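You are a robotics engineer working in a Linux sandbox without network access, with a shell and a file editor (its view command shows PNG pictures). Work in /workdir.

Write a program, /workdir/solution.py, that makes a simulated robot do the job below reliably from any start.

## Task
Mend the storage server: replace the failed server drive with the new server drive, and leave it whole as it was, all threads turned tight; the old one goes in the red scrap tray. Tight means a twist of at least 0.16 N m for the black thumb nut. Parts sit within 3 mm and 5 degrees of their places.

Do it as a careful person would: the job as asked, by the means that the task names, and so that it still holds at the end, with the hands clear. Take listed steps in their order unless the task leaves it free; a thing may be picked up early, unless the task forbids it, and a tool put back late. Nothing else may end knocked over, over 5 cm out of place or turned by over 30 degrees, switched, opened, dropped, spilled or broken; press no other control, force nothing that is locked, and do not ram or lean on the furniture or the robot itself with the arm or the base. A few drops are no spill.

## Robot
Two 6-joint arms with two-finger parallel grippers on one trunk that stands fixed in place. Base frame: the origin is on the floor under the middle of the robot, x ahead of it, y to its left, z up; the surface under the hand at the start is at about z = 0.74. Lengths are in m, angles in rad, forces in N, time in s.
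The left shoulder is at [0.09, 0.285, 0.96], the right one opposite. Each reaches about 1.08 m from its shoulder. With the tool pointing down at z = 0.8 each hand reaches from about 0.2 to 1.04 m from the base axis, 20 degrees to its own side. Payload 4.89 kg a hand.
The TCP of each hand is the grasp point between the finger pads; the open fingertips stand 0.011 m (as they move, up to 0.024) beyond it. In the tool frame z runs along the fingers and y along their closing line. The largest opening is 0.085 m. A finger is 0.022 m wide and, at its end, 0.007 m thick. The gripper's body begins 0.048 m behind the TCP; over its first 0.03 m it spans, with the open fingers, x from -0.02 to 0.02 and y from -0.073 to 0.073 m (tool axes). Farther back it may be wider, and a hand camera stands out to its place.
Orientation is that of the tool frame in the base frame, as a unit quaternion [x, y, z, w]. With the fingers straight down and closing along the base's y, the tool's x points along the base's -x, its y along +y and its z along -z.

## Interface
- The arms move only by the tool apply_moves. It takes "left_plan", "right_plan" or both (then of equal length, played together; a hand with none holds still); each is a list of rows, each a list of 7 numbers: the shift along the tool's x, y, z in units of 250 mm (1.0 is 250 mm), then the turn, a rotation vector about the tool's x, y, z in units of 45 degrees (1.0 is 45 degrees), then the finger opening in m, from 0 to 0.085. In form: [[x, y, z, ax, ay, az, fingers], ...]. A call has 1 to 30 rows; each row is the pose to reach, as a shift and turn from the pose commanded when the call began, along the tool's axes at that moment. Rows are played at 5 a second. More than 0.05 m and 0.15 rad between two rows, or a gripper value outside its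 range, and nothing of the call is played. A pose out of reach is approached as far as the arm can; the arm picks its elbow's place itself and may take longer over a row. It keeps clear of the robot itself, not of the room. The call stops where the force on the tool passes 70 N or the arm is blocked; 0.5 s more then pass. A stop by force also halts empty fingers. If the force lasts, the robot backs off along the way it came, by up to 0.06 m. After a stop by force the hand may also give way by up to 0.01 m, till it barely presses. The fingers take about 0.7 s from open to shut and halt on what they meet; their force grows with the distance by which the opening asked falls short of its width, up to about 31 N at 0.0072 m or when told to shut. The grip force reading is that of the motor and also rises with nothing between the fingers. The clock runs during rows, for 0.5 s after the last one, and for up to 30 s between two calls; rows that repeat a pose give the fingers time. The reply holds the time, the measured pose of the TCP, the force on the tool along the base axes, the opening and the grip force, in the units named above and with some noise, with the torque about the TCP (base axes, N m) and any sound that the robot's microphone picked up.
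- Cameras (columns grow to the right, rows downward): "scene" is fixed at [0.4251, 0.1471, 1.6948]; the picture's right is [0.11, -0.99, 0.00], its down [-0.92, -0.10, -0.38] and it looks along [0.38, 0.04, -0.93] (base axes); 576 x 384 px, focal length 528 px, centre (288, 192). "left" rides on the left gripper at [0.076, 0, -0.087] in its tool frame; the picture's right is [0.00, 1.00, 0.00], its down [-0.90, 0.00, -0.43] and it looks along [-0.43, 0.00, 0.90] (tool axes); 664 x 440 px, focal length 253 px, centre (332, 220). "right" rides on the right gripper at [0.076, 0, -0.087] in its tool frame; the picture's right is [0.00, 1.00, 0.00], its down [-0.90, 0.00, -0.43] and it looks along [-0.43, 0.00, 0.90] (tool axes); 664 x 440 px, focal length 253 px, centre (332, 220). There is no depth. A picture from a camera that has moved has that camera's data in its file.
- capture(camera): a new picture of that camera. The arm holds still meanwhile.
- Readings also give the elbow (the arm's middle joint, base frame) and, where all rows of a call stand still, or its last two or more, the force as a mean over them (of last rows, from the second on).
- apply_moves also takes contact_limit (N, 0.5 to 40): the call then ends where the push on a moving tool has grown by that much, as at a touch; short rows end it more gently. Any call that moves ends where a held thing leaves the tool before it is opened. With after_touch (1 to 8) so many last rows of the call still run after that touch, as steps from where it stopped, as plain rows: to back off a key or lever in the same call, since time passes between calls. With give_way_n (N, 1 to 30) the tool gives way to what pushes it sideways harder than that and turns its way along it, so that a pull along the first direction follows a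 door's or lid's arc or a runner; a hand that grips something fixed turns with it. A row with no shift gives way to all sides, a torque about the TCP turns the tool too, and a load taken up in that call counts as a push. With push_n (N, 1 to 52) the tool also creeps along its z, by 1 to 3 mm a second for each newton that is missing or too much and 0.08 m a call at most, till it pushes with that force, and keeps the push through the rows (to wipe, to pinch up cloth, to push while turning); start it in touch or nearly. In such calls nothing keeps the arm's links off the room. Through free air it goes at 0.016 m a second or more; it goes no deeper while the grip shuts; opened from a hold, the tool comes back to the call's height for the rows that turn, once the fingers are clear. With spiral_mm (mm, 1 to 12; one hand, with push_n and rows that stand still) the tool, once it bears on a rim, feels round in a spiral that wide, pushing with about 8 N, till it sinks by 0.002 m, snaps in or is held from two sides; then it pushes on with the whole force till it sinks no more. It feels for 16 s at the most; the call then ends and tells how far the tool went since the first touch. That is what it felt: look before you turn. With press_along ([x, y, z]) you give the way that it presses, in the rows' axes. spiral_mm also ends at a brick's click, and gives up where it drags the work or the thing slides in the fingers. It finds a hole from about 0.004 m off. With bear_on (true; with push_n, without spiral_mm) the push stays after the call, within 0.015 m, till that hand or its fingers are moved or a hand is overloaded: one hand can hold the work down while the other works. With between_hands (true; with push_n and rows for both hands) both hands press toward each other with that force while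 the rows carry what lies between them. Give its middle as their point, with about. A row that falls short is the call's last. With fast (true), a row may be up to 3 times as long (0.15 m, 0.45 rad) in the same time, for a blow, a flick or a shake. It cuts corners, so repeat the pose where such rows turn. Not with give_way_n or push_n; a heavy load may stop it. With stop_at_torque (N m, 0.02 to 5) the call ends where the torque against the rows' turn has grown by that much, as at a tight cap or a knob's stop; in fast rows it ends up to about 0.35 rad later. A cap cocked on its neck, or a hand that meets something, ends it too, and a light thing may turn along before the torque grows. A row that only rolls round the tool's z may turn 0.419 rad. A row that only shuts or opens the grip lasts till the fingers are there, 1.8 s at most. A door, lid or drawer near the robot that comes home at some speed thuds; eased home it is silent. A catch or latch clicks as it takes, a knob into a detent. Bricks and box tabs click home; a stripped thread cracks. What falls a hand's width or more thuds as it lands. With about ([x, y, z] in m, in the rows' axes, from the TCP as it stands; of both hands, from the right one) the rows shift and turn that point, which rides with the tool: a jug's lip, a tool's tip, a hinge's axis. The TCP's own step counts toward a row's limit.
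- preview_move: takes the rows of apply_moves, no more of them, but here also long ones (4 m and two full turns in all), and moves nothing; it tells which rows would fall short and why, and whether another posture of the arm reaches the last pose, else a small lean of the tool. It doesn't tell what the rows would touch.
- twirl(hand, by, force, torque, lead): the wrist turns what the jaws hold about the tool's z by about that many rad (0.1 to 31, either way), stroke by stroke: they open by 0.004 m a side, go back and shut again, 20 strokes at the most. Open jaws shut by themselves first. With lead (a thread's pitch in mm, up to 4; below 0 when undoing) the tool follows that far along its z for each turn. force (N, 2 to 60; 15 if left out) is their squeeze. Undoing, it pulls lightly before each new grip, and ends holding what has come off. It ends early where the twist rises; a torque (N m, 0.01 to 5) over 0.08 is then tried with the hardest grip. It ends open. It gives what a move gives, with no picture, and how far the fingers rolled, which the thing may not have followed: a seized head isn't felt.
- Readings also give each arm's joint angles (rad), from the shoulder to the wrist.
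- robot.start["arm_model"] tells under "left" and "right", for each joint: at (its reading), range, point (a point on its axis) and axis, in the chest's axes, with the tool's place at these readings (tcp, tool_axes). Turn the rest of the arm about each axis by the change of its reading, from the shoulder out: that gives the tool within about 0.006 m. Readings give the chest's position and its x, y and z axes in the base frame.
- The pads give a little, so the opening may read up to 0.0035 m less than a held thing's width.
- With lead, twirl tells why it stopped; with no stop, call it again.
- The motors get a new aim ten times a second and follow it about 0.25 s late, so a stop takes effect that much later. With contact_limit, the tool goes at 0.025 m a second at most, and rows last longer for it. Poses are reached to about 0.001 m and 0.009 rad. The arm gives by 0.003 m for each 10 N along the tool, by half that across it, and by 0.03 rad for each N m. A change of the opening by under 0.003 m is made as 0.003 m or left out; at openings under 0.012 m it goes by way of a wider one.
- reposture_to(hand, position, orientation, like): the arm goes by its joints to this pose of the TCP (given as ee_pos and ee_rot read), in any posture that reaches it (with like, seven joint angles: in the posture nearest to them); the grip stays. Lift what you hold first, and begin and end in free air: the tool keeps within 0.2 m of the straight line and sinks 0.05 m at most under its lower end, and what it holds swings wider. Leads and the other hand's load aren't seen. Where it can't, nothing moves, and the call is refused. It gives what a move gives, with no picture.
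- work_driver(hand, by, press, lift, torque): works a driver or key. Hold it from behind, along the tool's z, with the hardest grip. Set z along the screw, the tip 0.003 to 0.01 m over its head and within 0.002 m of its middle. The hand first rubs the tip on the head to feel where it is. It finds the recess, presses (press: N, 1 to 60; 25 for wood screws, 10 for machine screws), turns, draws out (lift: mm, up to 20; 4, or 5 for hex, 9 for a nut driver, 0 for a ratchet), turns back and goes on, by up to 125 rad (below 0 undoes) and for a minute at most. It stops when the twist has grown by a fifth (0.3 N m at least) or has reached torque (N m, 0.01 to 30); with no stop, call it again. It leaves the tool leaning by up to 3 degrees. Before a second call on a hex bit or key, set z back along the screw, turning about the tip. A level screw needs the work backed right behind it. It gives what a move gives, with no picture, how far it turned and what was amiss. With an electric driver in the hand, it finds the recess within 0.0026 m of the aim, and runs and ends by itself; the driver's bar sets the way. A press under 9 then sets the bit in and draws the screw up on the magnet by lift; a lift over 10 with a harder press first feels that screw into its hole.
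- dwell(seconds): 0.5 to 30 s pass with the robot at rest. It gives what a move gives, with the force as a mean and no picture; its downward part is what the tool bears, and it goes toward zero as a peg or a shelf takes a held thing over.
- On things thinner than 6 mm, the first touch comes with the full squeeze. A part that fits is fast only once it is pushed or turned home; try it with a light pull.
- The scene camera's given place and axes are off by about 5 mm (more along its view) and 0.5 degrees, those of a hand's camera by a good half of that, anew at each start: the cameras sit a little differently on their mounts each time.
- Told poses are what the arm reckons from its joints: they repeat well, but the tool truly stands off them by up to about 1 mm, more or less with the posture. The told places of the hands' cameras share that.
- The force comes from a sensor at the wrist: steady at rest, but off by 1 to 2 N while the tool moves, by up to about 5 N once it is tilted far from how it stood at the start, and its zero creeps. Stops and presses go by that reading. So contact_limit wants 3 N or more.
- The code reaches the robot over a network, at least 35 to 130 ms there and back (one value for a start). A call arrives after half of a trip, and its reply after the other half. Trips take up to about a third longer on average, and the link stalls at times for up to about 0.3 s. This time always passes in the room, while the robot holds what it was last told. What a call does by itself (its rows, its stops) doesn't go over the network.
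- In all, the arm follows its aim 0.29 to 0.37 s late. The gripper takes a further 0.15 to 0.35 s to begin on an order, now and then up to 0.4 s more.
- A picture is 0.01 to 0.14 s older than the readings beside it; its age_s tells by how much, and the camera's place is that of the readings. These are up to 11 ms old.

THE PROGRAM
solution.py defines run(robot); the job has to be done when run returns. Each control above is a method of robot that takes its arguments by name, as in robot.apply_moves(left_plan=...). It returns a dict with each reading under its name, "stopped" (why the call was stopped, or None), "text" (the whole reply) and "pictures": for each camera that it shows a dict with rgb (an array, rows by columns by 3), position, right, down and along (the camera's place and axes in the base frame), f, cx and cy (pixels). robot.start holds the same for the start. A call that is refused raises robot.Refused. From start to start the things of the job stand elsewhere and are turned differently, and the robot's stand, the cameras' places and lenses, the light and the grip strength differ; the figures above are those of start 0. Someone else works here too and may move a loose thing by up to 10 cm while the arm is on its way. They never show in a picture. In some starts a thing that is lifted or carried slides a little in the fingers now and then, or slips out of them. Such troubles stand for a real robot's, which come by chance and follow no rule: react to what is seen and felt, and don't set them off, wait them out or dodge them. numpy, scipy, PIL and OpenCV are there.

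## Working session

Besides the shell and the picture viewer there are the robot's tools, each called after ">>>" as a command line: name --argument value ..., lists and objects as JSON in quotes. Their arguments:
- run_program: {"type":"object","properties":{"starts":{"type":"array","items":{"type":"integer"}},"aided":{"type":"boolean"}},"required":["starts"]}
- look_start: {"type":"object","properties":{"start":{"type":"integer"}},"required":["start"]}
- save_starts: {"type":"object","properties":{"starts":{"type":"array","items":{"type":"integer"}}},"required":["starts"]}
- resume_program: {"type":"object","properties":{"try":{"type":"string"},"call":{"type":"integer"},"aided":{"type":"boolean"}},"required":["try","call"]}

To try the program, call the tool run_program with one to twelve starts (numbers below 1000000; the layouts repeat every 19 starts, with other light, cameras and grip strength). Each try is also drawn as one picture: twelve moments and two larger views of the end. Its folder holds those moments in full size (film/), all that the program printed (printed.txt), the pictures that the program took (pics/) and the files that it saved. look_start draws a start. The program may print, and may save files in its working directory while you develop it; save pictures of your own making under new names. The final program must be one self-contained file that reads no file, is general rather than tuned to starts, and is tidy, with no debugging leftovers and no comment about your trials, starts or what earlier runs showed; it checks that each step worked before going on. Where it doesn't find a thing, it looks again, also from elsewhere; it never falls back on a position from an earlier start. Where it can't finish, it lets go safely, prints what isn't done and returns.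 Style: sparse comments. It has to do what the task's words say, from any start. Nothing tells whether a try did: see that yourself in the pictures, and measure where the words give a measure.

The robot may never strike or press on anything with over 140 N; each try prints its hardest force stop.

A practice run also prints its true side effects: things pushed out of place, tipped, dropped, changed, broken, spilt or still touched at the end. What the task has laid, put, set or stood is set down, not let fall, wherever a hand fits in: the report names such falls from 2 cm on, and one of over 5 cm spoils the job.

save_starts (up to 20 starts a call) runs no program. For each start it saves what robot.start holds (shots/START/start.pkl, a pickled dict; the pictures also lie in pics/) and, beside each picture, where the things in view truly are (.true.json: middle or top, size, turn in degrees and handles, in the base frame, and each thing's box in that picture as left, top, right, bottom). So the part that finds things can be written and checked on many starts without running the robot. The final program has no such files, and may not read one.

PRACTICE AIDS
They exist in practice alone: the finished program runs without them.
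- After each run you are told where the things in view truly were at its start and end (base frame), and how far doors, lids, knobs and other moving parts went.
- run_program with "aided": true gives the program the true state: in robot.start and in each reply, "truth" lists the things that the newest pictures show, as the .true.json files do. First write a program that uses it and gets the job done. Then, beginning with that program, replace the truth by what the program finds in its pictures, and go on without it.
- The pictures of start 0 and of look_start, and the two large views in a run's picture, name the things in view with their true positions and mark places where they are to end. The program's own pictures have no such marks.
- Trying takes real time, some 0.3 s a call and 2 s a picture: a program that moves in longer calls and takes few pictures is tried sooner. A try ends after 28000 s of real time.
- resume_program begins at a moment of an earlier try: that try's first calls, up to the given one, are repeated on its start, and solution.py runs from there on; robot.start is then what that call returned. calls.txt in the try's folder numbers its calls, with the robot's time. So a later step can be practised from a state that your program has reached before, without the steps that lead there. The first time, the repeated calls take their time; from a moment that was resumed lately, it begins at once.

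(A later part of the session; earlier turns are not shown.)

>>> run_program --starts '[69,70,71,72,73,74,75,76,77,78]' --aided true

```text
start 69: the program ran to its end; ended at 1659 s after 537 calls; force stops 0; side effects: ss drive2 on the floor; ss failed was dropped, not set down; picture: runs/036_start69/film.png
truly, at the start (base frame, m): storage server middle [0.55, -0.074, 0.804], turned -117.0 degrees; server hood middle [0.55, -0.074, 0.844], turned -117.0 degrees; server drive middle [0.741, 0.111, 0.794], turned -105.0 degrees; black thumb nut middle [0.583, -0.012, 0.867], turned -117.0 degrees; black thumb nut middle [0.518, -0.136, 0.867], turned -117.0 degrees; red scrap tray top [0.735, -0.166, 0.744], turned -16.0 degrees; tall thumb nut middle [0.608, 0.233, 0.763], turned 90.0 degrees; tall thumb nut middle [0.653, 0.233, 0.763], turned 90.0 degrees; socket frame middle [0.494, 0.257, 0.751], turned -90.0 degrees; blue heat sink middle [0.562, 0.263, 0.752], turned -82.0 degrees; tall thumb nut middle [0.698, 0.233, 0.763], turned 90.0 degrees; gold heat sink middle [0.554, 0.337, 0.756], turned -94.0 degrees; cooler tray middle [0.61, 0.293, 0.748], turned -90.0 degrees; processor middle [0.492, 0.339, 0.755], turned 0.0 degrees; cooler fan middle [0.62, 0.329, 0.751], turned -95.0 degrees; tall thumb nut middle [0.743, 0.233, 0.763], turned 90.0 degrees
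truly, at the end (base frame, m): storage server middle [0.55, -0.074, 0.804], turned -117.0 degrees; server hood middle [0.523, 0.097, 0.774], turned -162.0 degrees; server drive middle [0.571, -0.034, 0.8], turned -117.0 degrees; server drive middle [0.557, -0.061, 0.8], turned -117.0 degrees; server drive middle [0.262, -0.533, 0.005], turned -168.0 degrees; server drive middle [0.53, -0.114, 0.8], turned -117.0 degrees; black thumb nut middle [0.65, 0.045, 0.749], turned 88.0 degrees; black thumb nut middle [0.45, -0.195, 0.749], turned -137.0 degrees; failed server drive middle [0.735, -0.166, 0.749], turned 83.0 degrees; red scrap tray top [0.735, -0.167, 0.744], turned -15.0 degrees; charger box middle [0.508, -0.514, 0.757], turned -2.0 degrees; processor middle [0.492, 0.339, 0.755], turned 0.0 degrees; mouse box middle [0.508, -0.609, 0.758], turned 3.0 degrees; gold heat sink middle [0.554, 0.337, 0.756], turned -94.0 degrees; memory box middle [0.618, -0.529, 0.75], turned -87.0 degrees; mainboard middle [0.625, 0.545, 0.762], turned -90.0 degrees
116@575 DROP failed drive (736.1 -164.6 981.7 | -16.4)
118@580 scrapping the failed drive: the failed drive slipped out of the fingers
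184@760 DROP new drive (488.1 -17.0 985.5 | -25.4)
186@764 fitting the new drive: the new drive slipped out of the fingers
258@941 fitting the new drive: the new drive is not to be seen
329@1119 fitting the new drive: the new drive is not to be seen
390@1261 fitting the new drive: the new drive is not to be seen
471@1476 fitting the new drive: the new drive is not to be seen
537@1659 TIME CAP

start 70: the program ran to its end; ended at 1371 s after 418 calls; force stops 0; side effects: none; picture: runs/036_start70/film.png
truly, at the start (base frame, m): storage server middle [0.724, 0.065, 0.804], turned -89.0 degrees; server hood middle [0.724, 0.065, 0.844], turned -89.0 degrees; server drive middle [0.742, 0.211, 0.794], turned -88.0 degrees; black thumb nut middle [0.723, 0.135, 0.867], turned -89.0 degrees; black thumb nut middle [0.725, -0.005, 0.867], turned -89.0 degrees; red scrap tray top [0.74, -0.123, 0.744], turned -90.0 degrees; tall thumb nut middle [0.658, 0.333, 0.763], turned 90.0 degrees; socket frame middle [0.544, 0.357, 0.751], turned -90.0 degrees; gold heat sink middle [0.604, 0.437, 0.756], turned -94.0 degrees; blue heat sink middle [0.612, 0.363, 0.752], turned -82.0 degrees; processor middle [0.542, 0.439, 0.755], turned 0.0 degrees; tall thumb nut middle [0.703, 0.333, 0.763], turned 90.0 degrees; cooler tray middle [0.66, 0.393, 0.748], turned -90.0 degrees; cooler fan middle [0.67, 0.429, 0.751], turned -95.0 degrees; tall thumb nut middle [0.748, 0.333, 0.763], turned 90.0 degrees; copper heat sink middle [0.766, 0.425, 0.76], turned -87.0 degrees
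truly, at the end (base frame, m): storage server middle [0.724, 0.065, 0.804], turned -89.0 degrees; server hood middle [0.596, 0.062, 0.774], turned -89.0 degrees; server drive middle [0.723, 0.11, 0.8], turned -89.0 degrees; server drive middle [0.724, 0.08, 0.8], turned -89.0 degrees; server drive middle [0.724, 0.05, 0.8], turned -89.0 degrees; server drive middle [0.725, 0.02, 0.8], turned -89.0 degrees; black thumb nut middle [0.622, 0.193, 0.749], turned -137.0 degrees; black thumb nut middle [0.613, -0.067, 0.749], turned -150.0 degrees; failed server drive middle [0.742, -0.122, 0.749], turned -173.0 degrees; red scrap tray top [0.74, -0.123, 0.744], turned -90.0 degrees; processor middle [0.542, 0.439, 0.755], turned 0.0 degrees; mouse box middle [0.558, -0.509, 0.758], turned 3.0 degrees; charger box middle [0.558, -0.414, 0.757], turned -2.0 degrees; socket frame middle [0.544, 0.357, 0.751], turned -90.0 degrees; gold heat sink middle [0.604, 0.437, 0.756], turned -94.0 degrees; blue heat sink middle [0.612, 0.363, 0.752], turned -82.0 degrees
truly, parts that move: brown carton left bottom flap turns from 90 (shut) to 0 (open) degrees: 0 at the start, 0 to 0 on the way, 0 at the end
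94@528 taking off the hood: the hood slipped out of the fingers
125@592 DROP failed drive (733.0 20.7 986.5 | 16.1)
127@597 scrapping the failed drive: the failed drive slipped out of the fingers
164@719 scrapping the failed drive: the left arm was stopped
212@842 DROP new drive (723.3 50.8 944.9 | 0.8)
214@846 fitting the new drive: the new drive slipped out of the fingers
300@1074 DROP new drive (723.0 49.0 986.0 | 0.6)
302@1078 fitting the new drive: the new drive slipped out of the fingers
418@1371 The server is mended.

start 71: the program ran to its end; ended at 1244 s after 351 calls; force stops 0; side effects: ss failed was dropped, not set down; picture: runs/036_start71/film.png
truly, at the start (base frame, m): storage server middle [0.651, -0.085, 0.804], turned -63.0 degrees; server hood middle [0.651, -0.085, 0.844], turned -63.0 degrees; server drive middle [0.619, 0.078, 0.794], turned -94.0 degrees; black thumb nut middle [0.619, -0.023, 0.867], turned -63.0 degrees; black thumb nut middle [0.683, -0.147, 0.867], turned -63.0 degrees; red scrap tray top [0.69, -0.273, 0.744], turned -90.0 degrees; red scrap tray middle [0.69, -0.273, 0.754], turned -90.0 degrees; tall thumb nut middle [0.608, 0.183, 0.763], turned 90.0 degrees; socket frame middle [0.494, 0.207, 0.751], turned -90.0 degrees; blue heat sink middle [0.562, 0.213, 0.752], turned -82.0 degrees; gold heat sink middle [0.554, 0.287, 0.756], turned -94.0 degrees; processor middle [0.492, 0.289, 0.755], turned 0.0 degrees; tall thumb nut middle [0.653, 0.183, 0.763], turned 90.0 degrees; cooler tray middle [0.61, 0.243, 0.748], turned -90.0 degrees; cooler fan middle [0.62, 0.279, 0.751], turned -95.0 degrees; tall thumb nut middle [0.698, 0.183, 0.763], turned 90.0 degrees
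truly, at the end (base frame, m): storage server middle [0.651, -0.085, 0.804], turned -63.0 degrees; server hood middle [0.51, -0.104, 0.774], turned -63.0 degrees; server drive middle [0.63, -0.045, 0.8], turned -63.0 degrees; server drive middle [0.644, -0.072, 0.8], turned -63.0 degrees; server drive middle [0.658, -0.098, 0.8], turned -63.0 degrees; server drive middle [0.671, -0.125, 0.8], turned -63.0 degrees; black thumb nut middle [0.491, 0.036, 0.749], turned -135.0 degrees; black thumb nut middle [0.56, -0.234, 0.749], turned -105.0 degrees; failed server drive middle [0.681, -0.273, 0.749], turned 171.0 degrees; charger box middle [0.508, -0.564, 0.757], turned -2.0 degrees; processor middle [0.492, 0.289, 0.755], turned 0.0 degrees; mainboard middle [0.625, 0.495, 0.762], turned -90.0 degrees; mouse box middle [0.508, -0.659, 0.758], turned 3.0 degrees; gold heat sink middle [0.554, 0.287, 0.756], turned -94.0 degrees; memory box middle [0.618, -0.579, 0.75], turned -87.0 degrees; cooler fan middle [0.62, 0.279, 0.751], turned -95.0 degrees
115@592 DROP failed drive (701.0 -273.6 986.4 | 90.2)
117@596 scrapping the failed drive: the failed drive slipped out of the fingers
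148@694 scrapping the failed drive: the failed drive slipped out of the fingers
191@798 DROP new drive (657.6 -99.4 921.7 | 26.8)
193@802 fitting the new drive: the new drive slipped out of the fingers
262@999 DROP new drive (657.7 -99.5 955.2 | 26.3)
264@1003 fitting the new drive: the new drive slipped out of the fingers
351@1244 The server is mended.

start 72: the program ran to its end; ended at 1238 s after 353 calls; force stops 0; side effects: none; picture: runs/036_start72/film.png
truly, at the start (base frame, m): storage server middle [0.693, -0.03, 0.804], turned -95.0 degrees; server hood middle [0.693, -0.03, 0.844], turned -95.0 degrees; server drive middle [0.806, 0.139, 0.794], turned -84.0 degrees; black thumb nut middle [0.698, 0.04, 0.867], turned -95.0 degrees; black thumb nut middle [0.687, -0.099, 0.867], turned -95.0 degrees; red scrap tray top [0.84, -0.223, 0.744], turned -90.0 degrees; socket frame middle [0.644, 0.257, 0.751], turned -90.0 degrees; processor middle [0.642, 0.339, 0.755], turned 0.0 degrees; gold heat sink middle [0.704, 0.337, 0.756], turned -94.0 degrees; blue heat sink middle [0.712, 0.263, 0.752], turned -82.0 degrees; tall thumb nut middle [0.758, 0.233, 0.763], turned 90.0 degrees; cooler tray middle [0.76, 0.293, 0.748], turned -90.0 degrees; cooler fan middle [0.77, 0.329, 0.751], turned -95.0 degrees; tall thumb nut middle [0.803, 0.233, 0.763], turned 90.0 degrees; charger box middle [0.658, -0.514, 0.757], turned -2.0 degrees; tall thumb nut middle [0.848, 0.233, 0.763], turned 90.0 degrees
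truly, at the end (base frame, m): storage server middle [0.692, -0.03, 0.804], turned -95.0 degrees; server hood middle [0.653, -0.19, 0.774], turned -5.0 degrees; server drive middle [0.696, 0.015, 0.8], turned -95.0 degrees; server drive middle [0.694, -0.015, 0.8], turned -95.0 degrees; server drive middle [0.691, -0.045, 0.801], turned -95.0 degrees; server drive middle [0.689, -0.075, 0.8], turned -95.0 degrees; black thumb nut middle [0.602, 0.11, 0.749], turned -111.0 degrees; black thumb nut middle [0.662, 0.13, 0.749], turned 153.0 degrees; failed server drive middle [0.849, -0.226, 0.749], turned 175.0 degrees; red scrap tray top [0.849, -0.226, 0.744], turned -88.0 degrees; charger box middle [0.658, -0.514, 0.757], turned -2.0 degrees; processor middle [0.642, 0.339, 0.755], turned 0.0 degrees; mouse box middle [0.658, -0.609, 0.758], turned 3.0 degrees; gold heat sink middle [0.704, 0.337, 0.756], turned -94.0 degrees
116@610 DROP failed drive (830.1 -176.5 986.6 | -68.4)
118@615 scrapping the failed drive: the failed drive slipped out of the fingers
192@826 DROP new drive (690.9 -45.4 977.5 | -5.3)
194@830 fitting the new drive: the new drive slipped out of the fingers
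226@910 fitting the new drive: something is in the way
258@988 fitting the new drive: something is in the way
290@1068 fitting the new drive: something is in the way
322@1150 fitting the new drive: something is in the way
351@1232 fitting the new drive: something is in the way
353@1238 Not done: fitting the new drive, checking the drives

start 73: the program ran to its end; ended at 1618 s after 495 calls; force stops 0; side effects: none; picture: runs/036_start73/film.png
truly, at the start (base frame, m): storage server middle [0.751, -0.047, 0.804], turned -94.0 degrees; server hood middle [0.751, -0.047, 0.844], turned -94.0 degrees; server drive middle [0.582, 0.054, 0.794], turned -59.0 degrees; black thumb nut middle [0.756, 0.023, 0.867], turned -94.0 degrees; black thumb nut middle [0.746, -0.117, 0.867], turned -94.0 degrees; red scrap tray top [0.74, -0.223, 0.744], turned -90.0 degrees; tall thumb nut middle [0.658, 0.233, 0.763], turned 90.0 degrees; tall thumb nut middle [0.703, 0.233, 0.763], turned 90.0 degrees; blue heat sink middle [0.612, 0.263, 0.752], turned -82.0 degrees; gold heat sink middle [0.604, 0.337, 0.756], turned -94.0 degrees; socket frame middle [0.544, 0.257, 0.751], turned -90.0 degrees; processor middle [0.542, 0.339, 0.755], turned 0.0 degrees; cooler fan middle [0.67, 0.329, 0.751], turned -95.0 degrees; tall thumb nut middle [0.748, 0.233, 0.763], turned 90.0 degrees; cooler tray middle [0.66, 0.293, 0.748], turned -90.0 degrees; tall thumb nut middle [0.793, 0.233, 0.763], turned 90.0 degrees
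truly, at the end (base frame, m): storage server middle [0.751, -0.047, 0.804], turned -94.0 degrees; server hood middle [0.591, -0.126, 0.774], turned -94.0 degrees; server drive middle [0.754, -0.002, 0.8], turned -94.0 degrees; server drive middle [0.752, -0.032, 0.8], turned -94.0 degrees; server drive middle [0.582, 0.054, 0.794], turned -59.0 degrees; server drive middle [0.748, -0.092, 0.8], turned -94.0 degrees; black thumb nut middle [0.504, -0.029, 0.749], turned -125.0 degrees; black thumb nut middle [0.501, -0.246, 0.749], turned -142.0 degrees; failed server drive middle [0.735, -0.223, 0.779], turned 1.0 degrees; red scrap tray top [0.736, -0.223, 0.744], turned -89.0 degrees; charger box middle [0.558, -0.514, 0.757], turned -2.0 degrees; processor middle [0.542, 0.339, 0.755], turned 0.0 degrees; mouse box middle [0.558, -0.609, 0.758], turned 3.0 degrees; gold heat sink middle [0.604, 0.337, 0.756], turned -94.0 degrees; memory box middle [0.668, -0.529, 0.75], turned -87.0 degrees; socket frame middle [0.544, 0.257, 0.751], turned -90.0 degrees
48@268 taking off nut 1: the nut slipped out of the fingers
135@664 DROP failed drive (761.3 -129.1 986.3 | -39.6)
137@669 scrapping the failed drive: the failed drive slipped out of the fingers
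241@959 scrapping the failed drive: the failed drive is not to be seen
302@1113 scrapping the failed drive: the failed drive is not to be seen
363@1268 scrapping the failed drive: the failed drive is not to be seen
433@1459 scrapping the failed drive: the failed drive is not to be seen
494@1613 scrapping the failed drive: the failed drive is not to be seen
495@1618 Not done: scrapping the failed drive, fitting the new drive, checking the drives

start 74: the program ran to its end; ended at 1057 s after 260 calls; force stops 0; side effects: ss failed was dropped, not set down; picture: runs/036_start74/film.png
truly, at the start (base frame, m): storage server middle [0.745, 0.012, 0.804], turned -105.0 degrees; server hood middle [0.745, 0.012, 0.844], turned -105.0 degrees; server drive middle [0.58, 0.161, 0.794], turned -63.0 degrees; black thumb nut middle [0.763, 0.079, 0.867], turned -105.0 degrees; black thumb nut middle [0.727, -0.056, 0.867], turned -105.0 degrees; red scrap tray top [0.74, -0.173, 0.744], turned -90.0 degrees; return label middle [0.793, -0.504, 0.815], turned -90.0 degrees; memory box middle [0.668, -0.479, 0.75], turned -87.0 degrees; tall thumb nut middle [0.658, 0.283, 0.763], turned 90.0 degrees; label feeder middle [0.819, -0.504, 0.777], turned -90.0 degrees; socket frame middle [0.544, 0.307, 0.751], turned -90.0 degrees; red scrap tray middle [0.74, -0.173, 0.754], turned -90.0 degrees; blue heat sink middle [0.612, 0.313, 0.752], turned -82.0 degrees; charger box middle [0.558, -0.464, 0.757], turned -2.0 degrees; tall thumb nut middle [0.703, 0.283, 0.763], turned 90.0 degrees; drive holder middle [0.58, 0.161, 0.757], turned -63.0 degrees
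truly, at the end (base frame, m): storage server middle [0.745, 0.012, 0.804], turned -105.0 degrees; server hood middle [0.593, -0.019, 0.774], turned -105.0 degrees; server drive middle [0.757, 0.055, 0.8], turned -105.0 degrees; server drive middle [0.749, 0.026, 0.8], turned -105.0 degrees; server drive middle [0.58, 0.161, 0.794], turned -63.0 degrees; server drive middle [0.734, -0.032, 0.8], turned -105.0 degrees; black thumb nut middle [0.703, 0.169, 0.749], turned 139.0 degrees; black thumb nut middle [0.573, -0.15, 0.749], turned -165.0 degrees; failed server drive middle [0.691, -0.104, 0.766], turned -90.0 degrees; red scrap tray top [0.74, -0.174, 0.744], turned -89.0 degrees; charger box middle [0.558, -0.464, 0.757], turned -2.0 degrees; processor middle [0.542, 0.389, 0.755], turned 0.0 degrees; mouse box middle [0.558, -0.559, 0.758], turned 3.0 degrees; gold heat sink middle [0.604, 0.387, 0.756], turned -94.0 degrees; socket frame middle [0.544, 0.307, 0.751], turned -90.0 degrees; memory box middle [0.668, -0.479, 0.75], turned -87.0 degrees
117@609 DROP failed drive (763.1 -111.3 986.7 | -62.6)
119@613 scrapping the failed drive: the failed drive slipped out of the fingers
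147@699 scrapping the failed drive: something is in the way
175@788 scrapping the failed drive: something is in the way
203@876 scrapping the failed drive: something is in the way
231@963 scrapping the failed drive: something is in the way
258@1050 scrapping the failed drive: something is in the way
260@1057 Not done: scrapping the failed drive, fitting the new drive, checking the drives

start 75: the program ran to its end; ended at 1431 s after 383 calls; force stops 0; side effects: ss scrap was pushed out of place; ss failed was dropped, not set down; picture: runs/036_start75/film.png
truly, at the start (base frame, m): storage server middle [0.69, 0.053, 0.804], turned -32.0 degrees; server hood middle [0.69, 0.053, 0.844], turned -32.0 degrees; server drive middle [0.613, 0.225, 0.794], turned -92.0 degrees; black thumb nut middle [0.631, 0.09, 0.867], turned -32.0 degrees; black thumb nut middle [0.749, 0.016, 0.867], turned -32.0 degrees; red scrap tray top [0.74, -0.123, 0.744], turned -90.0 degrees; tall thumb nut middle [0.658, 0.333, 0.763], turned 90.0 degrees; drive holder middle [0.613, 0.225, 0.757], turned -92.0 degrees; socket frame middle [0.544, 0.357, 0.751], turned -90.0 degrees; blue heat sink middle [0.612, 0.363, 0.752], turned -82.0 degrees; tall thumb nut middle [0.703, 0.333, 0.763], turned 90.0 degrees; red scrap tray middle [0.74, -0.123, 0.754], turned -90.0 degrees; gold heat sink middle [0.604, 0.437, 0.756], turned -94.0 degrees; tall thumb nut middle [0.748, 0.333, 0.763], turned 90.0 degrees; processor middle [0.542, 0.439, 0.755], turned 0.0 degrees; cooler tray middle [0.66, 0.393, 0.748], turned -90.0 degrees
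truly, at the end (base frame, m): storage server middle [0.688, 0.05, 0.804], turned -32.0 degrees; server hood middle [0.533, -0.053, 0.774], turned -80.0 degrees; server drive middle [0.65, 0.074, 0.8], turned -32.0 degrees; server drive middle [0.675, 0.058, 0.8], turned -32.0 degrees; server drive middle [0.783, 0.094, 0.745], turned -34.0 degrees; server drive middle [0.726, 0.026, 0.8], turned -32.0 degrees; black thumb nut middle [0.541, 0.104, 0.749], turned -46.0 degrees; black thumb nut middle [0.502, 0.154, 0.749], turned -45.0 degrees; failed server drive middle [0.817, 0.211, 0.749], turned -55.0 degrees; red scrap tray top [0.836, 0.222, 0.744], turned 10.0 degrees; processor middle [0.542, 0.439, 0.755], turned 0.0 degrees; mouse box middle [0.558, -0.509, 0.758], turned 3.0 degrees; charger box middle [0.558, -0.414, 0.757], turned -2.0 degrees; socket frame middle [0.544, 0.357, 0.751], turned -90.0 degrees; gold heat sink middle [0.604, 0.437, 0.756], turned -94.0 degrees; blue heat sink middle [0.612, 0.363, 0.752], turned -82.0 degrees
truly, parts that move: brown carton left bottom flap turns from 90 (shut) to 0 (open) degrees: 0 at the start, 0 to 0 on the way, 0 at the end; brown carton front bottom flap turns from 90 (shut) to 0 (open) degrees: 0 at the start, 0 to 0 on the way, 0 at the end; brown carton left wall turns from 90 (shut) to 0 (open) degrees: 2 at the start, 2 to 2 on the way, 2 at the end
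116@594 DROP failed drive (748.5 -104.6 985.4 | 76.0)
118@599 scrapping the failed drive: the failed drive slipped out of the fingers
186@802 DROP new drive (644.5 -48.3 985.5 | 58.1)
188@806 fitting the new drive: the new drive slipped out of the fingers
213@881 fitting the new drive: something is in the way
273@1078 fitting the new drive: the fingers missed the new drive
330@1272 fitting the new drive: the fingers missed the new drive
357@1352 fitting the new drive: something is in the way
381@1424 fitting the new drive: something is in the way
383@1431 Not done: fitting the new drive, checking the drives

start 76: the program ran to its end; ended at 1322 s after 378 calls; force stops 0; side effects: none; picture: runs/036_start76/film.png
truly, at the start (base frame, m): storage server middle [0.828, 0.116, 0.804], turned -95.0 degrees; server hood middle [0.828, 0.116, 0.844], turned -95.0 degrees; server drive middle [0.632, 0.178, 0.794], turned -101.0 degrees; black thumb nut middle [0.834, 0.186, 0.867], turned -95.0 degrees; black thumb nut middle [0.822, 0.047, 0.867], turned -95.0 degrees; red scrap tray top [0.79, -0.073, 0.744], turned -90.0 degrees; tall thumb nut middle [0.708, 0.383, 0.763], turned 90.0 degrees; socket frame middle [0.594, 0.407, 0.751], turned -90.0 degrees; blue heat sink middle [0.662, 0.413, 0.752], turned -82.0 degrees; tall thumb nut middle [0.753, 0.383, 0.763], turned 90.0 degrees; drive holder middle [0.632, 0.178, 0.757], turned -101.0 degrees; processor middle [0.592, 0.489, 0.755], turned 0.0 degrees; gold heat sink middle [0.654, 0.487, 0.756], turned -94.0 degrees; cooler tray middle [0.71, 0.443, 0.748], turned -90.0 degrees; tall thumb nut middle [0.798, 0.383, 0.763], turned 90.0 degrees; cooler fan middle [0.72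, 0.479, 0.751], turned -95.0 degrees
truly, at the end (base frame, m): storage server middle [0.828, 0.116, 0.804], turned -95.0 degrees; server hood middle [0.636, 0.017, 0.774], turned -95.0 degrees; server drive middle [0.832, 0.161, 0.8], turned -95.0 degrees; server drive middle [0.829, 0.131, 0.8], turned -95.0 degrees; server drive middle [0.827, 0.101, 0.8], turned -95.0 degrees; server drive middle [0.824, 0.071, 0.8], turned -95.0 degrees; black thumb nut middle [0.728, 0.247, 0.749], turned -134.0 degrees; black thumb nut middle [0.548, 0.096, 0.749], turned -113.0 degrees; failed server drive middle [0.792, -0.068, 0.749], turned 6.0 degrees; red scrap tray top [0.792, -0.069, 0.744], turned -90.0 degrees; mouse box middle [0.608, -0.459, 0.758], turned 3.0 degrees; charger box middle [0.608, -0.364, 0.757], turned -2.0 degrees; brown carton left bottom flap middle [0.591, -0.639, 0.748], turned to 0.0 degrees (shut 90.0, open 0.0); brown carton front bottom flap middle [0.587, -0.674, 0.742], turned to 0.0 degrees (shut 90.0, open 0.0); cooler tray middle [0.71, 0.443, 0.748], turned -90.0 degrees; fan box middle [0.723, -0.484, 0.753], turned -95.0 degrees
truly, parts that move: brown carton left bottom flap turns from 90 (shut) to 0 (open) degrees: 0 at the start, 0 to 0 on the way, 0 at the end; brown carton front bottom flap turns from 90 (shut) to 0 (open) degrees: 0 at the start, 0 to 0 on the way, 0 at the end; brown carton left wall turns from 90 (shut) to 0 (open) degrees: 2 at the start, 2 to 2 on the way, 2 at the end
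115@592 DROP failed drive (776.9 -46.0 985.9 | -118.4)
117@596 scrapping the failed drive: the failed drive slipped out of the fingers
192@804 DROP new drive (826.3 100.5 922.9 | -4.9)
194@808 fitting the new drive: the new drive slipped out of the fingers
260@989 DROP new drive (827.0 101.0 978.6 | -5.2)
262@993 fitting the new drive: the new drive slipped out of the fingers
378@1322 The server is mended.

start 77: the program ran to its end; ended at 1430 s after 418 calls; force stops 0; side effects: ss failed was dropped, not set down; picture: runs/036_start77/film.png
truly, at the start (base frame, m): storage server middle [0.816, 0.063, 0.804], turned -70.0 degrees; server hood middle [0.816, 0.063, 0.844], turned -70.0 degrees; server drive middle [0.829, 0.221, 0.794], turned -87.0 degrees; black thumb nut middle [0.791, 0.128, 0.867], turned -70.0 degrees; black thumb nut middle [0.84, -0.003, 0.867], turned -70.0 degrees; red scrap tray top [0.84, -0.123, 0.744], turned -90.0 degrees; socket frame middle [0.644, 0.357, 0.751], turned -90.0 degrees; tall thumb nut middle [0.758, 0.333, 0.763], turned 90.0 degrees; blue heat sink middle [0.712, 0.363, 0.752], turned -82.0 degrees; processor middle [0.642, 0.439, 0.755], turned 0.0 degrees; gold heat sink middle [0.704, 0.437, 0.756], turned -94.0 degrees; tall thumb nut middle [0.803, 0.333, 0.763], turned 90.0 degrees; cooler tray middle [0.76, 0.393, 0.748], turned -90.0 degrees; cooler fan middle [0.77, 0.429, 0.751], turned -95.0 degrees; tall thumb nut middle [0.848, 0.333, 0.763], turned 90.0 degrees; drive holder middle [0.829, 0.221, 0.757], turned -87.0 degrees
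truly, at the end (base frame, m): storage server middle [0.816, 0.063, 0.804], turned -70.0 degrees; server hood middle [0.678, 0.04, 0.774], turned -72.0 degrees; server drive middle [0.8, 0.105, 0.8], turned -70.0 degrees; server drive middle [0.81, 0.077, 0.8], turned -70.0 degrees; server drive middle [0.821, 0.049, 0.8], turned -70.0 degrees; server drive middle [0.831, 0.021, 0.8], turned -70.0 degrees; black thumb nut middle [0.725, 0.193, 0.749], turned -133.0 degrees; black thumb nut middle [0.608, 0.224, 0.749], turned 73.0 degrees; failed server drive middle [0.839, -0.124, 0.749], turned 175.0 degrees; red scrap tray top [0.84, -0.123, 0.744], turned -90.0 degrees; processor middle [0.642, 0.439, 0.755], turned 0.0 degrees; mouse box middle [0.658, -0.509, 0.758], turned 3.0 degrees; charger box middle [0.658, -0.414, 0.757], turned -2.0 degrees; socket frame middle [0.644, 0.357, 0.751], turned -90.0 degrees; gold heat sink middle [0.704, 0.437, 0.756], turned -94.0 degrees; blue heat sink middle [0.712, 0.363, 0.752], turned -82.0 degrees
75@493 taking off nut 2: the nut slipped out of the fingers
101@567 taking off nut 2: the nut slipped out of the fingers
186@784 DROP failed drive (828.7 -108.9 985.5 | 89.8)
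188@788 scrapping the failed drive: the failed drive slipped out of the fingers
258@999 DROP new drive (737.8 17.6 986.8 | 20.4)
260@1003 fitting the new drive: the new drive slipped out of the fingers
328@1198 DROP new drive (821.1 48.6 945.6 | 20.2)
330@1202 fitting the new drive: the new drive slipped out of the fingers
418@1430 The server is mended.

start 78: the program ran to its end; ended at 1657 s after 524 calls; force stops 0; side effects: ss drive2 on the floor; ss failed was dropped, not set down; picture: runs/036_start78/film.png
truly, at the start (base frame, m): storage server middle [0.678, 0.11, 0.804], turned -113.0 degrees; server hood middle [0.678, 0.11, 0.844], turned -113.0 degrees; server drive middle [0.718, 0.297, 0.794], turned -90.0 degrees; black thumb nut middle [0.705, 0.175, 0.867], turned -113.0 degrees; black thumb nut middle [0.65, 0.046, 0.867], turned -113.0 degrees; red scrap tray top [0.79, -0.073, 0.744], turned -90.0 degrees; tall thumb nut middle [0.708, 0.383, 0.763], turned 90.0 degrees; blue heat sink middle [0.662, 0.413, 0.752], turned -82.0 degrees; gold heat sink middle [0.654, 0.487, 0.756], turned -94.0 degrees; socket frame middle [0.594, 0.407, 0.751], turned -90.0 degrees; processor middle [0.592, 0.489, 0.755], turned 0.0 degrees; tall thumb nut middle [0.753, 0.383, 0.763], turned 90.0 degrees; cooler fan middle [0.72, 0.479, 0.751], turned -95.0 degrees; cooler tray middle [0.71, 0.443, 0.748], turned -90.0 degrees; tall thumb nut middle [0.798, 0.383, 0.763], turned 90.0 degrees; drive holder middle [0.718, 0.297, 0.757], turned -90.0 degrees
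truly, at the end (base frame, m): storage server middle [0.678, 0.11, 0.804], turned -113.0 degrees; server hood middle [0.576, 0.222, 0.774], turned -98.0 degrees; server drive middle [0.695, 0.152, 0.8], turned -113.0 degrees; server drive middle [0.683, 0.124, 0.8], turned -113.0 degrees; server drive middle [0.282, 0.209, 0.005], turned -104.0 degrees; server drive middle [0.66, 0.069, 0.8], turned -113.0 degrees; black thumb nut middle [0.549, 0.011, 0.749], turned -107.0 degrees; black thumb nut middle [0.599, -0.029, 0.749], turned -106.0 degrees; failed server drive middle [0.79, -0.072, 0.749], turned 8.0 degrees; red scrap tray top [0.789, -0.071, 0.744], turned -90.0 degrees; processor middle [0.592, 0.489, 0.755], turned 0.0 degrees; mouse box middle [0.608, -0.459, 0.758], turned 3.0 degrees; socket frame middle [0.594, 0.407, 0.751], turned -90.0 degrees; charger box middle [0.608, -0.364, 0.757], turned -2.0 degrees; gold heat sink middle [0.654, 0.487, 0.756], turned -94.0 degrees; blue heat sink middle [0.662, 0.413, 0.752], turned -82.0 degrees
truly, parts that move: brown carton left bottom flap turns from 90 (shut) to 0 (open) degrees: 0 at the start, 0 to 0 on the way, 0 at the end; brown carton front bottom flap turns from 90 (shut) to 0 (open) degrees: 0 at the start, 0 to 0 on the way, 0 at the end; brown carton left wall turns from 90 (shut) to 0 (open) degrees: 2 at the start, 2 to 2 on the way, 2 at the end
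115@578 DROP failed drive (794.5 -59.8 985.8 | -90.1)
117@582 scrapping the failed drive: the failed drive slipped out of the fingers
191@793 DROP new drive (671.7 97.0 935.2 | -23.3)
193@797 fitting the new drive: the new drive slipped out of the fingers
253@972 DROP new drive (642.9 145.8 985.2 | -35.7)
255@975 fitting the new drive: the new drive slipped out of the fingers
326@1154 fitting the new drive: the new drive is not to be seen
396@1336 fitting the new drive: the new drive is not to be seen
466@1515 fitting the new drive: the new drive is not to be seen
524@1657 TIME CAP
```

```bash
cd /workdir; F='grep -v posture\|hood.shift\|move<rise\|move<travel\|LOOK.v[0-9]*.$'; dev/L 036_start71 115 175 190 | $F | head -40; echo; dev/L 036_start75 116 335 190 | $F | grep -v "lower<" | head -100
```

```text
 118 598 r jaws<release<back_off (702.3 -273.1 983.4 | 0.0) ln 21 F [-0.5 0.4 0.4] w 14.9 g 0
 121 603 LOOK v027 failed_drive(666 -270 761|92 tilt 76) tray(689 -270 754|1)
 127 613 loose_drive 116 middle [ 666. -270.4 761.3] tilt 77 z-axis [-1. -0.1 0.2] y-axis [-0.2 -0. -1. ]
 136 638 loose_drive 244 middle [ 666.2 -270.5 761.6] tilt 77 z-axis [-1. -0.1 0.2] y-axis [-0.2 -0. -1. ]
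 138 662 see_tray (689.2 -270.2 767.8 | 1.1) 
 138 662 ROOMIEST left (627.5 -275.4 776.9 | 6.8) ln 17 roll 0 w 70 room -11.3 ease 0.061
 142 678 l move<lower<pinch (619.3 -276.7 844.4 | 6.7) ln 17 F [0.1 0.9 0.7] w 85.1 g 0
 143 681 l move<lower<pinch (619.1 -276.1 805.6 | 6.7) ln 17 F [0.1 1. 0.2] w 85.1 g 0
 144 686 l move<pinch<recover_drive (626.4 -275.1 782.2 | 6.7) ln 17 F [-0.4 1.4 0.9] w 85.1 g 0 touch
 145 687 l move<pinch<recover_drive (626.7 -274.9 784.2 | 6.7) ln 17 F [-0.2 1.3 0.1] w 85.1 g 0
 146 689 l jaws<grasp<pinch (626.4 -275.1 787.3 | 6.7) ln 17 F [-0.4 1.8 5.9] w 70.3 g 38 HELD drive [-40. -4. 41.] tilt 78
 147 692 l move<is_caught<recover_drive (626.5 -274.8 803.7 | 6.7) ln 17 F [-0.4 0.9 -1.3] w 70.3 g 39 HELD drive [-40. -4. 41.] tilt 78
 147 692 ROOMIEST left (644.3 -270.8 764.8 | 0.8) ln 30 roll 0 w 70 room 16.1 ease 0.088
 149 696 l jaws<release<back_off (626.2 -275.4 872.3 | 6.7) ln 17 F [ 0.1 1.1 -0.1] w 67.3 g 0
 154 708 LOOK v036 failed_drive(681 -273 749|261 tilt 90) tray(692 -274 754|1)
 160 718 loose_drive 115 middle [ 680.2 -273.9 749.5] tilt 91 z-axis [-1. 0. -0.] y-axis [ 0. -0. -1.]
 169 743 loose_drive 245 middle [ 680.5 -273.7 749.2] tilt 91 z-axis [-1. 0. -0.] y-axis [ 0. -0. -1.]
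 171 764 see_tray (691.3 -274.7 767.8 | 1.1) 
 173 768 see_spare (619.4 77.6 843.8 | -4.4) 
 174 771 r move<lower<approach (619.9 77.9 880.7 | -4.6) ln 11 F [-1. 0.5 0.7] w 30.4 g 0
 175 772 r move<approach<pick_spare (619.8 77.9 880.9 | -4.6) ln 11 F [-0.7 0.4 0.3] w 30.4 g 0

 119 600 l jaws<release<back_off (748.3 -104.5 982.0 | -14.3) ln -2 F [-0.5 0. 0.3] w 14.8 g 0
 122 609 LOOK v027 failed_drive(783 -118 764|90 tilt 74) tray(742 -124 754|0)
 128 618 loose_drive 85 middle [ 782.7 -118. 764.9] tilt 75 z-axis [ 1. -0.1 0.3] y-axis [-0.3 0. 1. ]
 137 642 loose_drive 175 middle [ 782.9 -118.1 764.1] tilt 75 z-axis [ 1. -0.1 0.3] y-axis [-0.3 0. 1. ]
 139 663 see_tray (741.0 -123.4 767.4 | 0.1) 
 139 663 ROOMIEST left (815.8 -122.6 780.1 | -7.1) ln 30 roll 0 w 70 room -7.5 ease 0.087
 144 686 l move<pinch<recover_drive (816.4 -122.7 781.6 | -7.0) ln 30 F [ 0.8 -0.8 2.7] w 85.3 g 0
 145 688 l jaws<grasp<pinch (815.9 -123.3 783.4 | -7.2) ln 30 F [ 0.2 -2.1 5.6] w 70.5 g 32 HELD drive [39. 1. -0.] tilt 74
 146 691 l move<is_caught<recover_drive (816.0 -122.8 800.2 | -7.3) ln 30 F [-0.2 -1.2 -0.9] w 70.5 g 32 HELD drive [39. 1. 1.] tilt 74
 146 691 ROOMIEST left (778.2 -124.2 761.6 | 0.4) ln 15 roll 0 w 70 room 12.5 ease 0.074
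 151 708 l move<touch<set_down (778.6 -124.3 762.1 | 0.3) ln 15 F [-0.5 -0.7 1.3] w 70.5 g 32 HELD drive [39. 1. 1.] tilt 89 touch
 152 710 l jaws<set_down<put_drive (778.6 -124.3 762.1 | 0.3) ln 15 F [-0.4 -0.7 0.3] w 85.3 g 0
 153 712 l move<put_drive<recover_drive (768.8 -124.0 795.8 | 0.3) ln 15 F [-0.7 -0.6 -0.1] w 85.3 g 0
 157 723 LOOK v036 failed_drive(741 -125 749|-84 tilt 90) tray(743 -124 754|1)
 163 733 loose_drive 102 middle [ 740.5 -124.4 750.1] tilt 93 z-axis [ 1. -0. -0.] y-axis [0. 0. 1.]
 172 756 loose_drive 205 middle [ 740.6 -124.3 749.5] tilt 92 z-axis [ 1. -0. -0.] y-axis [0. 0. 1.]
 174 776 see_tray (741.9 -124.0 767.4 | 0.9) 
 177 784 see_spare (612.8 225.4 843.4 | -1.5) 
 179 788 l move<approach<pick_spare (612.3 225.6 880.1 | -1.2) ln 11 F [ 0.7 -0.6 0.6] w 29.9 g 0
 180 788 see_spare (613.2 225.5 843.4 | -1.4) 
 181 790 l move<approach<pick_spare (613.3 225.5 880.3 | -1.6) ln 11 F [0.2 0.2 0. ] w 29.9 g 0
 183 794 l jaws<grasp<pick_spare (613.3 225.6 845.2 | -1.6) ln 11 F [ 0. -0.1 1. ] w 9.6 g 33 HELD drive [10. 0. 50.] tilt 0
 184 797 l move<pick_spare<drive_in (613.1 225.8 895.6 | -1.6) ln 11 F [ 0.3 -0.5 -1.5] w 9.6 g 33 HELD drive [11. 0. 50.] tilt 0
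 189 808 l jaws<release<back_off (644.3 -48.1 987.2 | 57.9) ln 12 F [-0.4 0.2 0.3] w 14.8 g 0
 192 816 LOOK v047 hood(536 -59 774|10) drive(634 -121 745|-4 tilt 90) failed_drive(743 -124 749|259 tilt 90) tray(745 -124 754|1)
 198 826 loose_drive 75 middle [ 633.4 -121.2 745.6] tilt 90 z-axis [ 0. -1. 0.] y-axis [-0. -0. -1.]
 207 850 loose_drive 146 middle [ 633.1 -121.3 745.5] tilt 90 z-axis [ 0. -1. 0.] y-axis [-0. -0. -1.]
 207 850 ROOMIEST right (633.2 -126.2 760.6 | -89.3) ln -45 roll 0 w 70 room -12.0 ease 0.342
 218 893 LOOK v055 hood(535 -58 774|10)
 224 902 loose_drive 63 middle [ 633.1 -121.3 745.9] tilt 90 z-axis [ 0. -1. 0.] y-axis [ 0. -0. -1.]
 233 926 loose_drive 144 middle [ 633.1 -121.3 745.5] tilt 90 z-axis [ 0. -1. 0.] y-axis [ 0. -0. -1.]
 233 926 ROOMIEST right (633.4 -146.2 760.5 | -89.2) ln -45 roll 0 w 70 room -12.0 ease 0.348
 237 960 r move<pinch<recover_drive (633.4 -146.7 760.6 | -89.2) ln -45 F [1.4 0.1 1.1] w 85.3 g 0
 238 966 r jaws<grasp<pinch (633.9 -146.7 762.4 | -89.2) ln -45 F [ 2.2 -0.6 5.1] w 73.3 g 32 HELD drive [ 7. -1. 31.] tilt 90
 239 969 r move<is_caught<recover_drive (633.2 -146.0 779.9 | -89.2) ln -45 F [ 1.1 1.6 -2.5] w 73.3 g 32 HELD drive [ 7. -1. 32.] tilt 90
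 239 969 ROOMIEST right (726.1 162.1 814.9 | -32.0) ln 45 roll 0 w 73 room 5.2 ease 0.074
 244 987 r move<touch<set_down (726.9 163.3 826.5 | -32.2) ln 45 F [2.7 1.5 1.6] w 72.8 g 32 HELD drive [ 7. -1. 32.] tilt 1 touch
 245 989 r jaws<set_down<put_drive (726.4 162.6 826.6 | -32.2) ln 45 F [2.5 1.1 0.4] w 85.3 g 0
 246 991 r move<put_drive<recover_drive (705.6 175.0 851.2 | -32.2) ln 45 F [2.5 1. 0.4] w 85.3 g 0
 251 1003 LOOK v063 hood(533 -53 774|10) drive(786 123 745|50 tilt 90) failed_drive(824 231 759|63 tilt 90) tray(844 226 771|63 tilt 17)
 257 1013 loose_drive 98 middle [785.4 123.2 745.7] tilt 89 z-axis [ 0.8 -0.5 0. ] y-axis [ 0. 0. -1.]
 266 1036 loose_drive 206 middle [785.4 122.9 745.4] tilt 89 z-axis [ 0.8 -0.5 0. ] y-axis [ 0. 0. -1.]
 266 1036 ROOMIEST left (753.5 143.7 757.0 | -33.3) ln 1 roll 0 w 70 room -12.5 ease 0.186
 270 1072 l move<pinch<recover_drive (753.8 143.8 779.8 | -33.4) ln 1 F [0.7 1.7 0.5] w 84.8 g 0 touch
 271 1073 l move<pinch<recover_drive (753.6 143.3 781.8 | -33.4) ln 1 F [0.1 0.3 0. ] w 85.3 g 0
 272 1075 l jaws<grasp<pinch (755.8 147.3 782.5 | -32.4) ln 1 F [5. 8.2 0.5] w 4.4 g 29 HELD drive [-44. -33. 38.] tilt 90
 273 1078 l jaws<grasp<pinch (755.7 147.1 782.5 | -32.3) ln 1 F [-0.1 0.2 -0.3] w 85.3 g 0
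 277 1087 LOOK v071 server(688 50 804|58) drive(776 96 745|63 tilt 90) failed_drive(795 206 749|70 tilt 90) tray(817 202 754|63)
 283 1096 loose_drive 80 middle [794.7 206.5 747.9] tilt 91 z-axis [ 0.5 0.9 -0. ] y-axis [0. 0. 1.]
 292 1122 loose_drive 149 middle [794.9 206.5 748. ] tilt 91 z-axis [ 0.5 0.9 -0. ] y-axis [0. 0. 1.]
 292 1122 ROOMIEST left (795.0 206.6 759.3 | 63.2) ln -1 roll 0 w 70 room 9.4 ease 0.158
 296 1162 l move<pinch<recover_drive (794.9 206.3 759.2 | 63.2) ln -1 F [0.6 0.1 0.5] w 85.3 g 0
 297 1168 l jaws<grasp<pinch (794.8 206.2 759.3 | 63.2) ln -1 F [ 0.3 -0.7 -1.2] w 72.8 g 33 HELD drive [ 0. -2. 10.] tilt 90
 298 1170 l move<is_caught<recover_drive (794.5 206.3 778.0 | 63.2) ln -1 F [ 0.5 -0.1 -2.3] w 72.8 g 33 HELD drive [ 0. -2. 11.] tilt 90
 298 1170 ROOMIEST left (780.2 212.3 755.7 | 102.8) roll 0 w 73 room 6.3 ease 0.178
 303 1187 l move<touch<set_down (780.7 211.8 768.6 | 102.9) F [ 0.7 0.6 -1.5] w 72.8 g 33 HELD drive [ 0. -1. 11.] tilt 90 touch
 304 1189 l jaws<set_down<put_drive (780.6 211.7 768.7 | 102.9) F [ 0.6 -0.1 0. ] w 85.3 g 0
 305 1191 l move<put_drive<recover_drive (780.7 211.7 803.8 | 102.9) F [ 0.4 0.1 -0.5] w 85.3 g 0
 308 1196 LOOK v079 drive(776 96 745|128 tilt 90) failed_drive(782 213 754|13 tilt 94) tray(801 224 759|103 tilt 4)
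 314 1205 loose_drive 80 middle [782.6 213.2 753.8] tilt 95 z-axis [-0.2 1. -0.1] y-axis [0. 0.1 1. ]
 323 1230 loose_drive 159 middle [782.5 213.1 753.4] tilt 95 z-axis [-0.2 1. -0.1] y-axis [0. 0.1 1. ]
 323 1230 ROOMIEST left (781.4 218.4 763.6 | -76.9) ln 50 roll 0 w 70 room 6.2 ease 0.245
 327 1265 l move<pinch<recover_drive (779.6 230.3 773.2 | -77.1) ln 50 F [1.9 1.3 0.7] w 85.3 g 0 touch
 328 1266 l move<pinch<recover_drive (779.0 229.9 775.2 | -77.1) ln 50 F [2.8 0.3 1.2] w 85.3 g 0
 329 1268 l jaws<grasp<pinch (777.6 229.2 777.1 | -78.2) ln 50 F [-3.2 -0.6 6.4] w 4.7 g 30 HELD drive [ 5. 37. 38.] tilt 90
 330 1272 l jaws<grasp<pinch (775.4 228.5 777.1 | -79.7) ln 51 F [1.6 0.2 1.1] w 84.8 g 0
```

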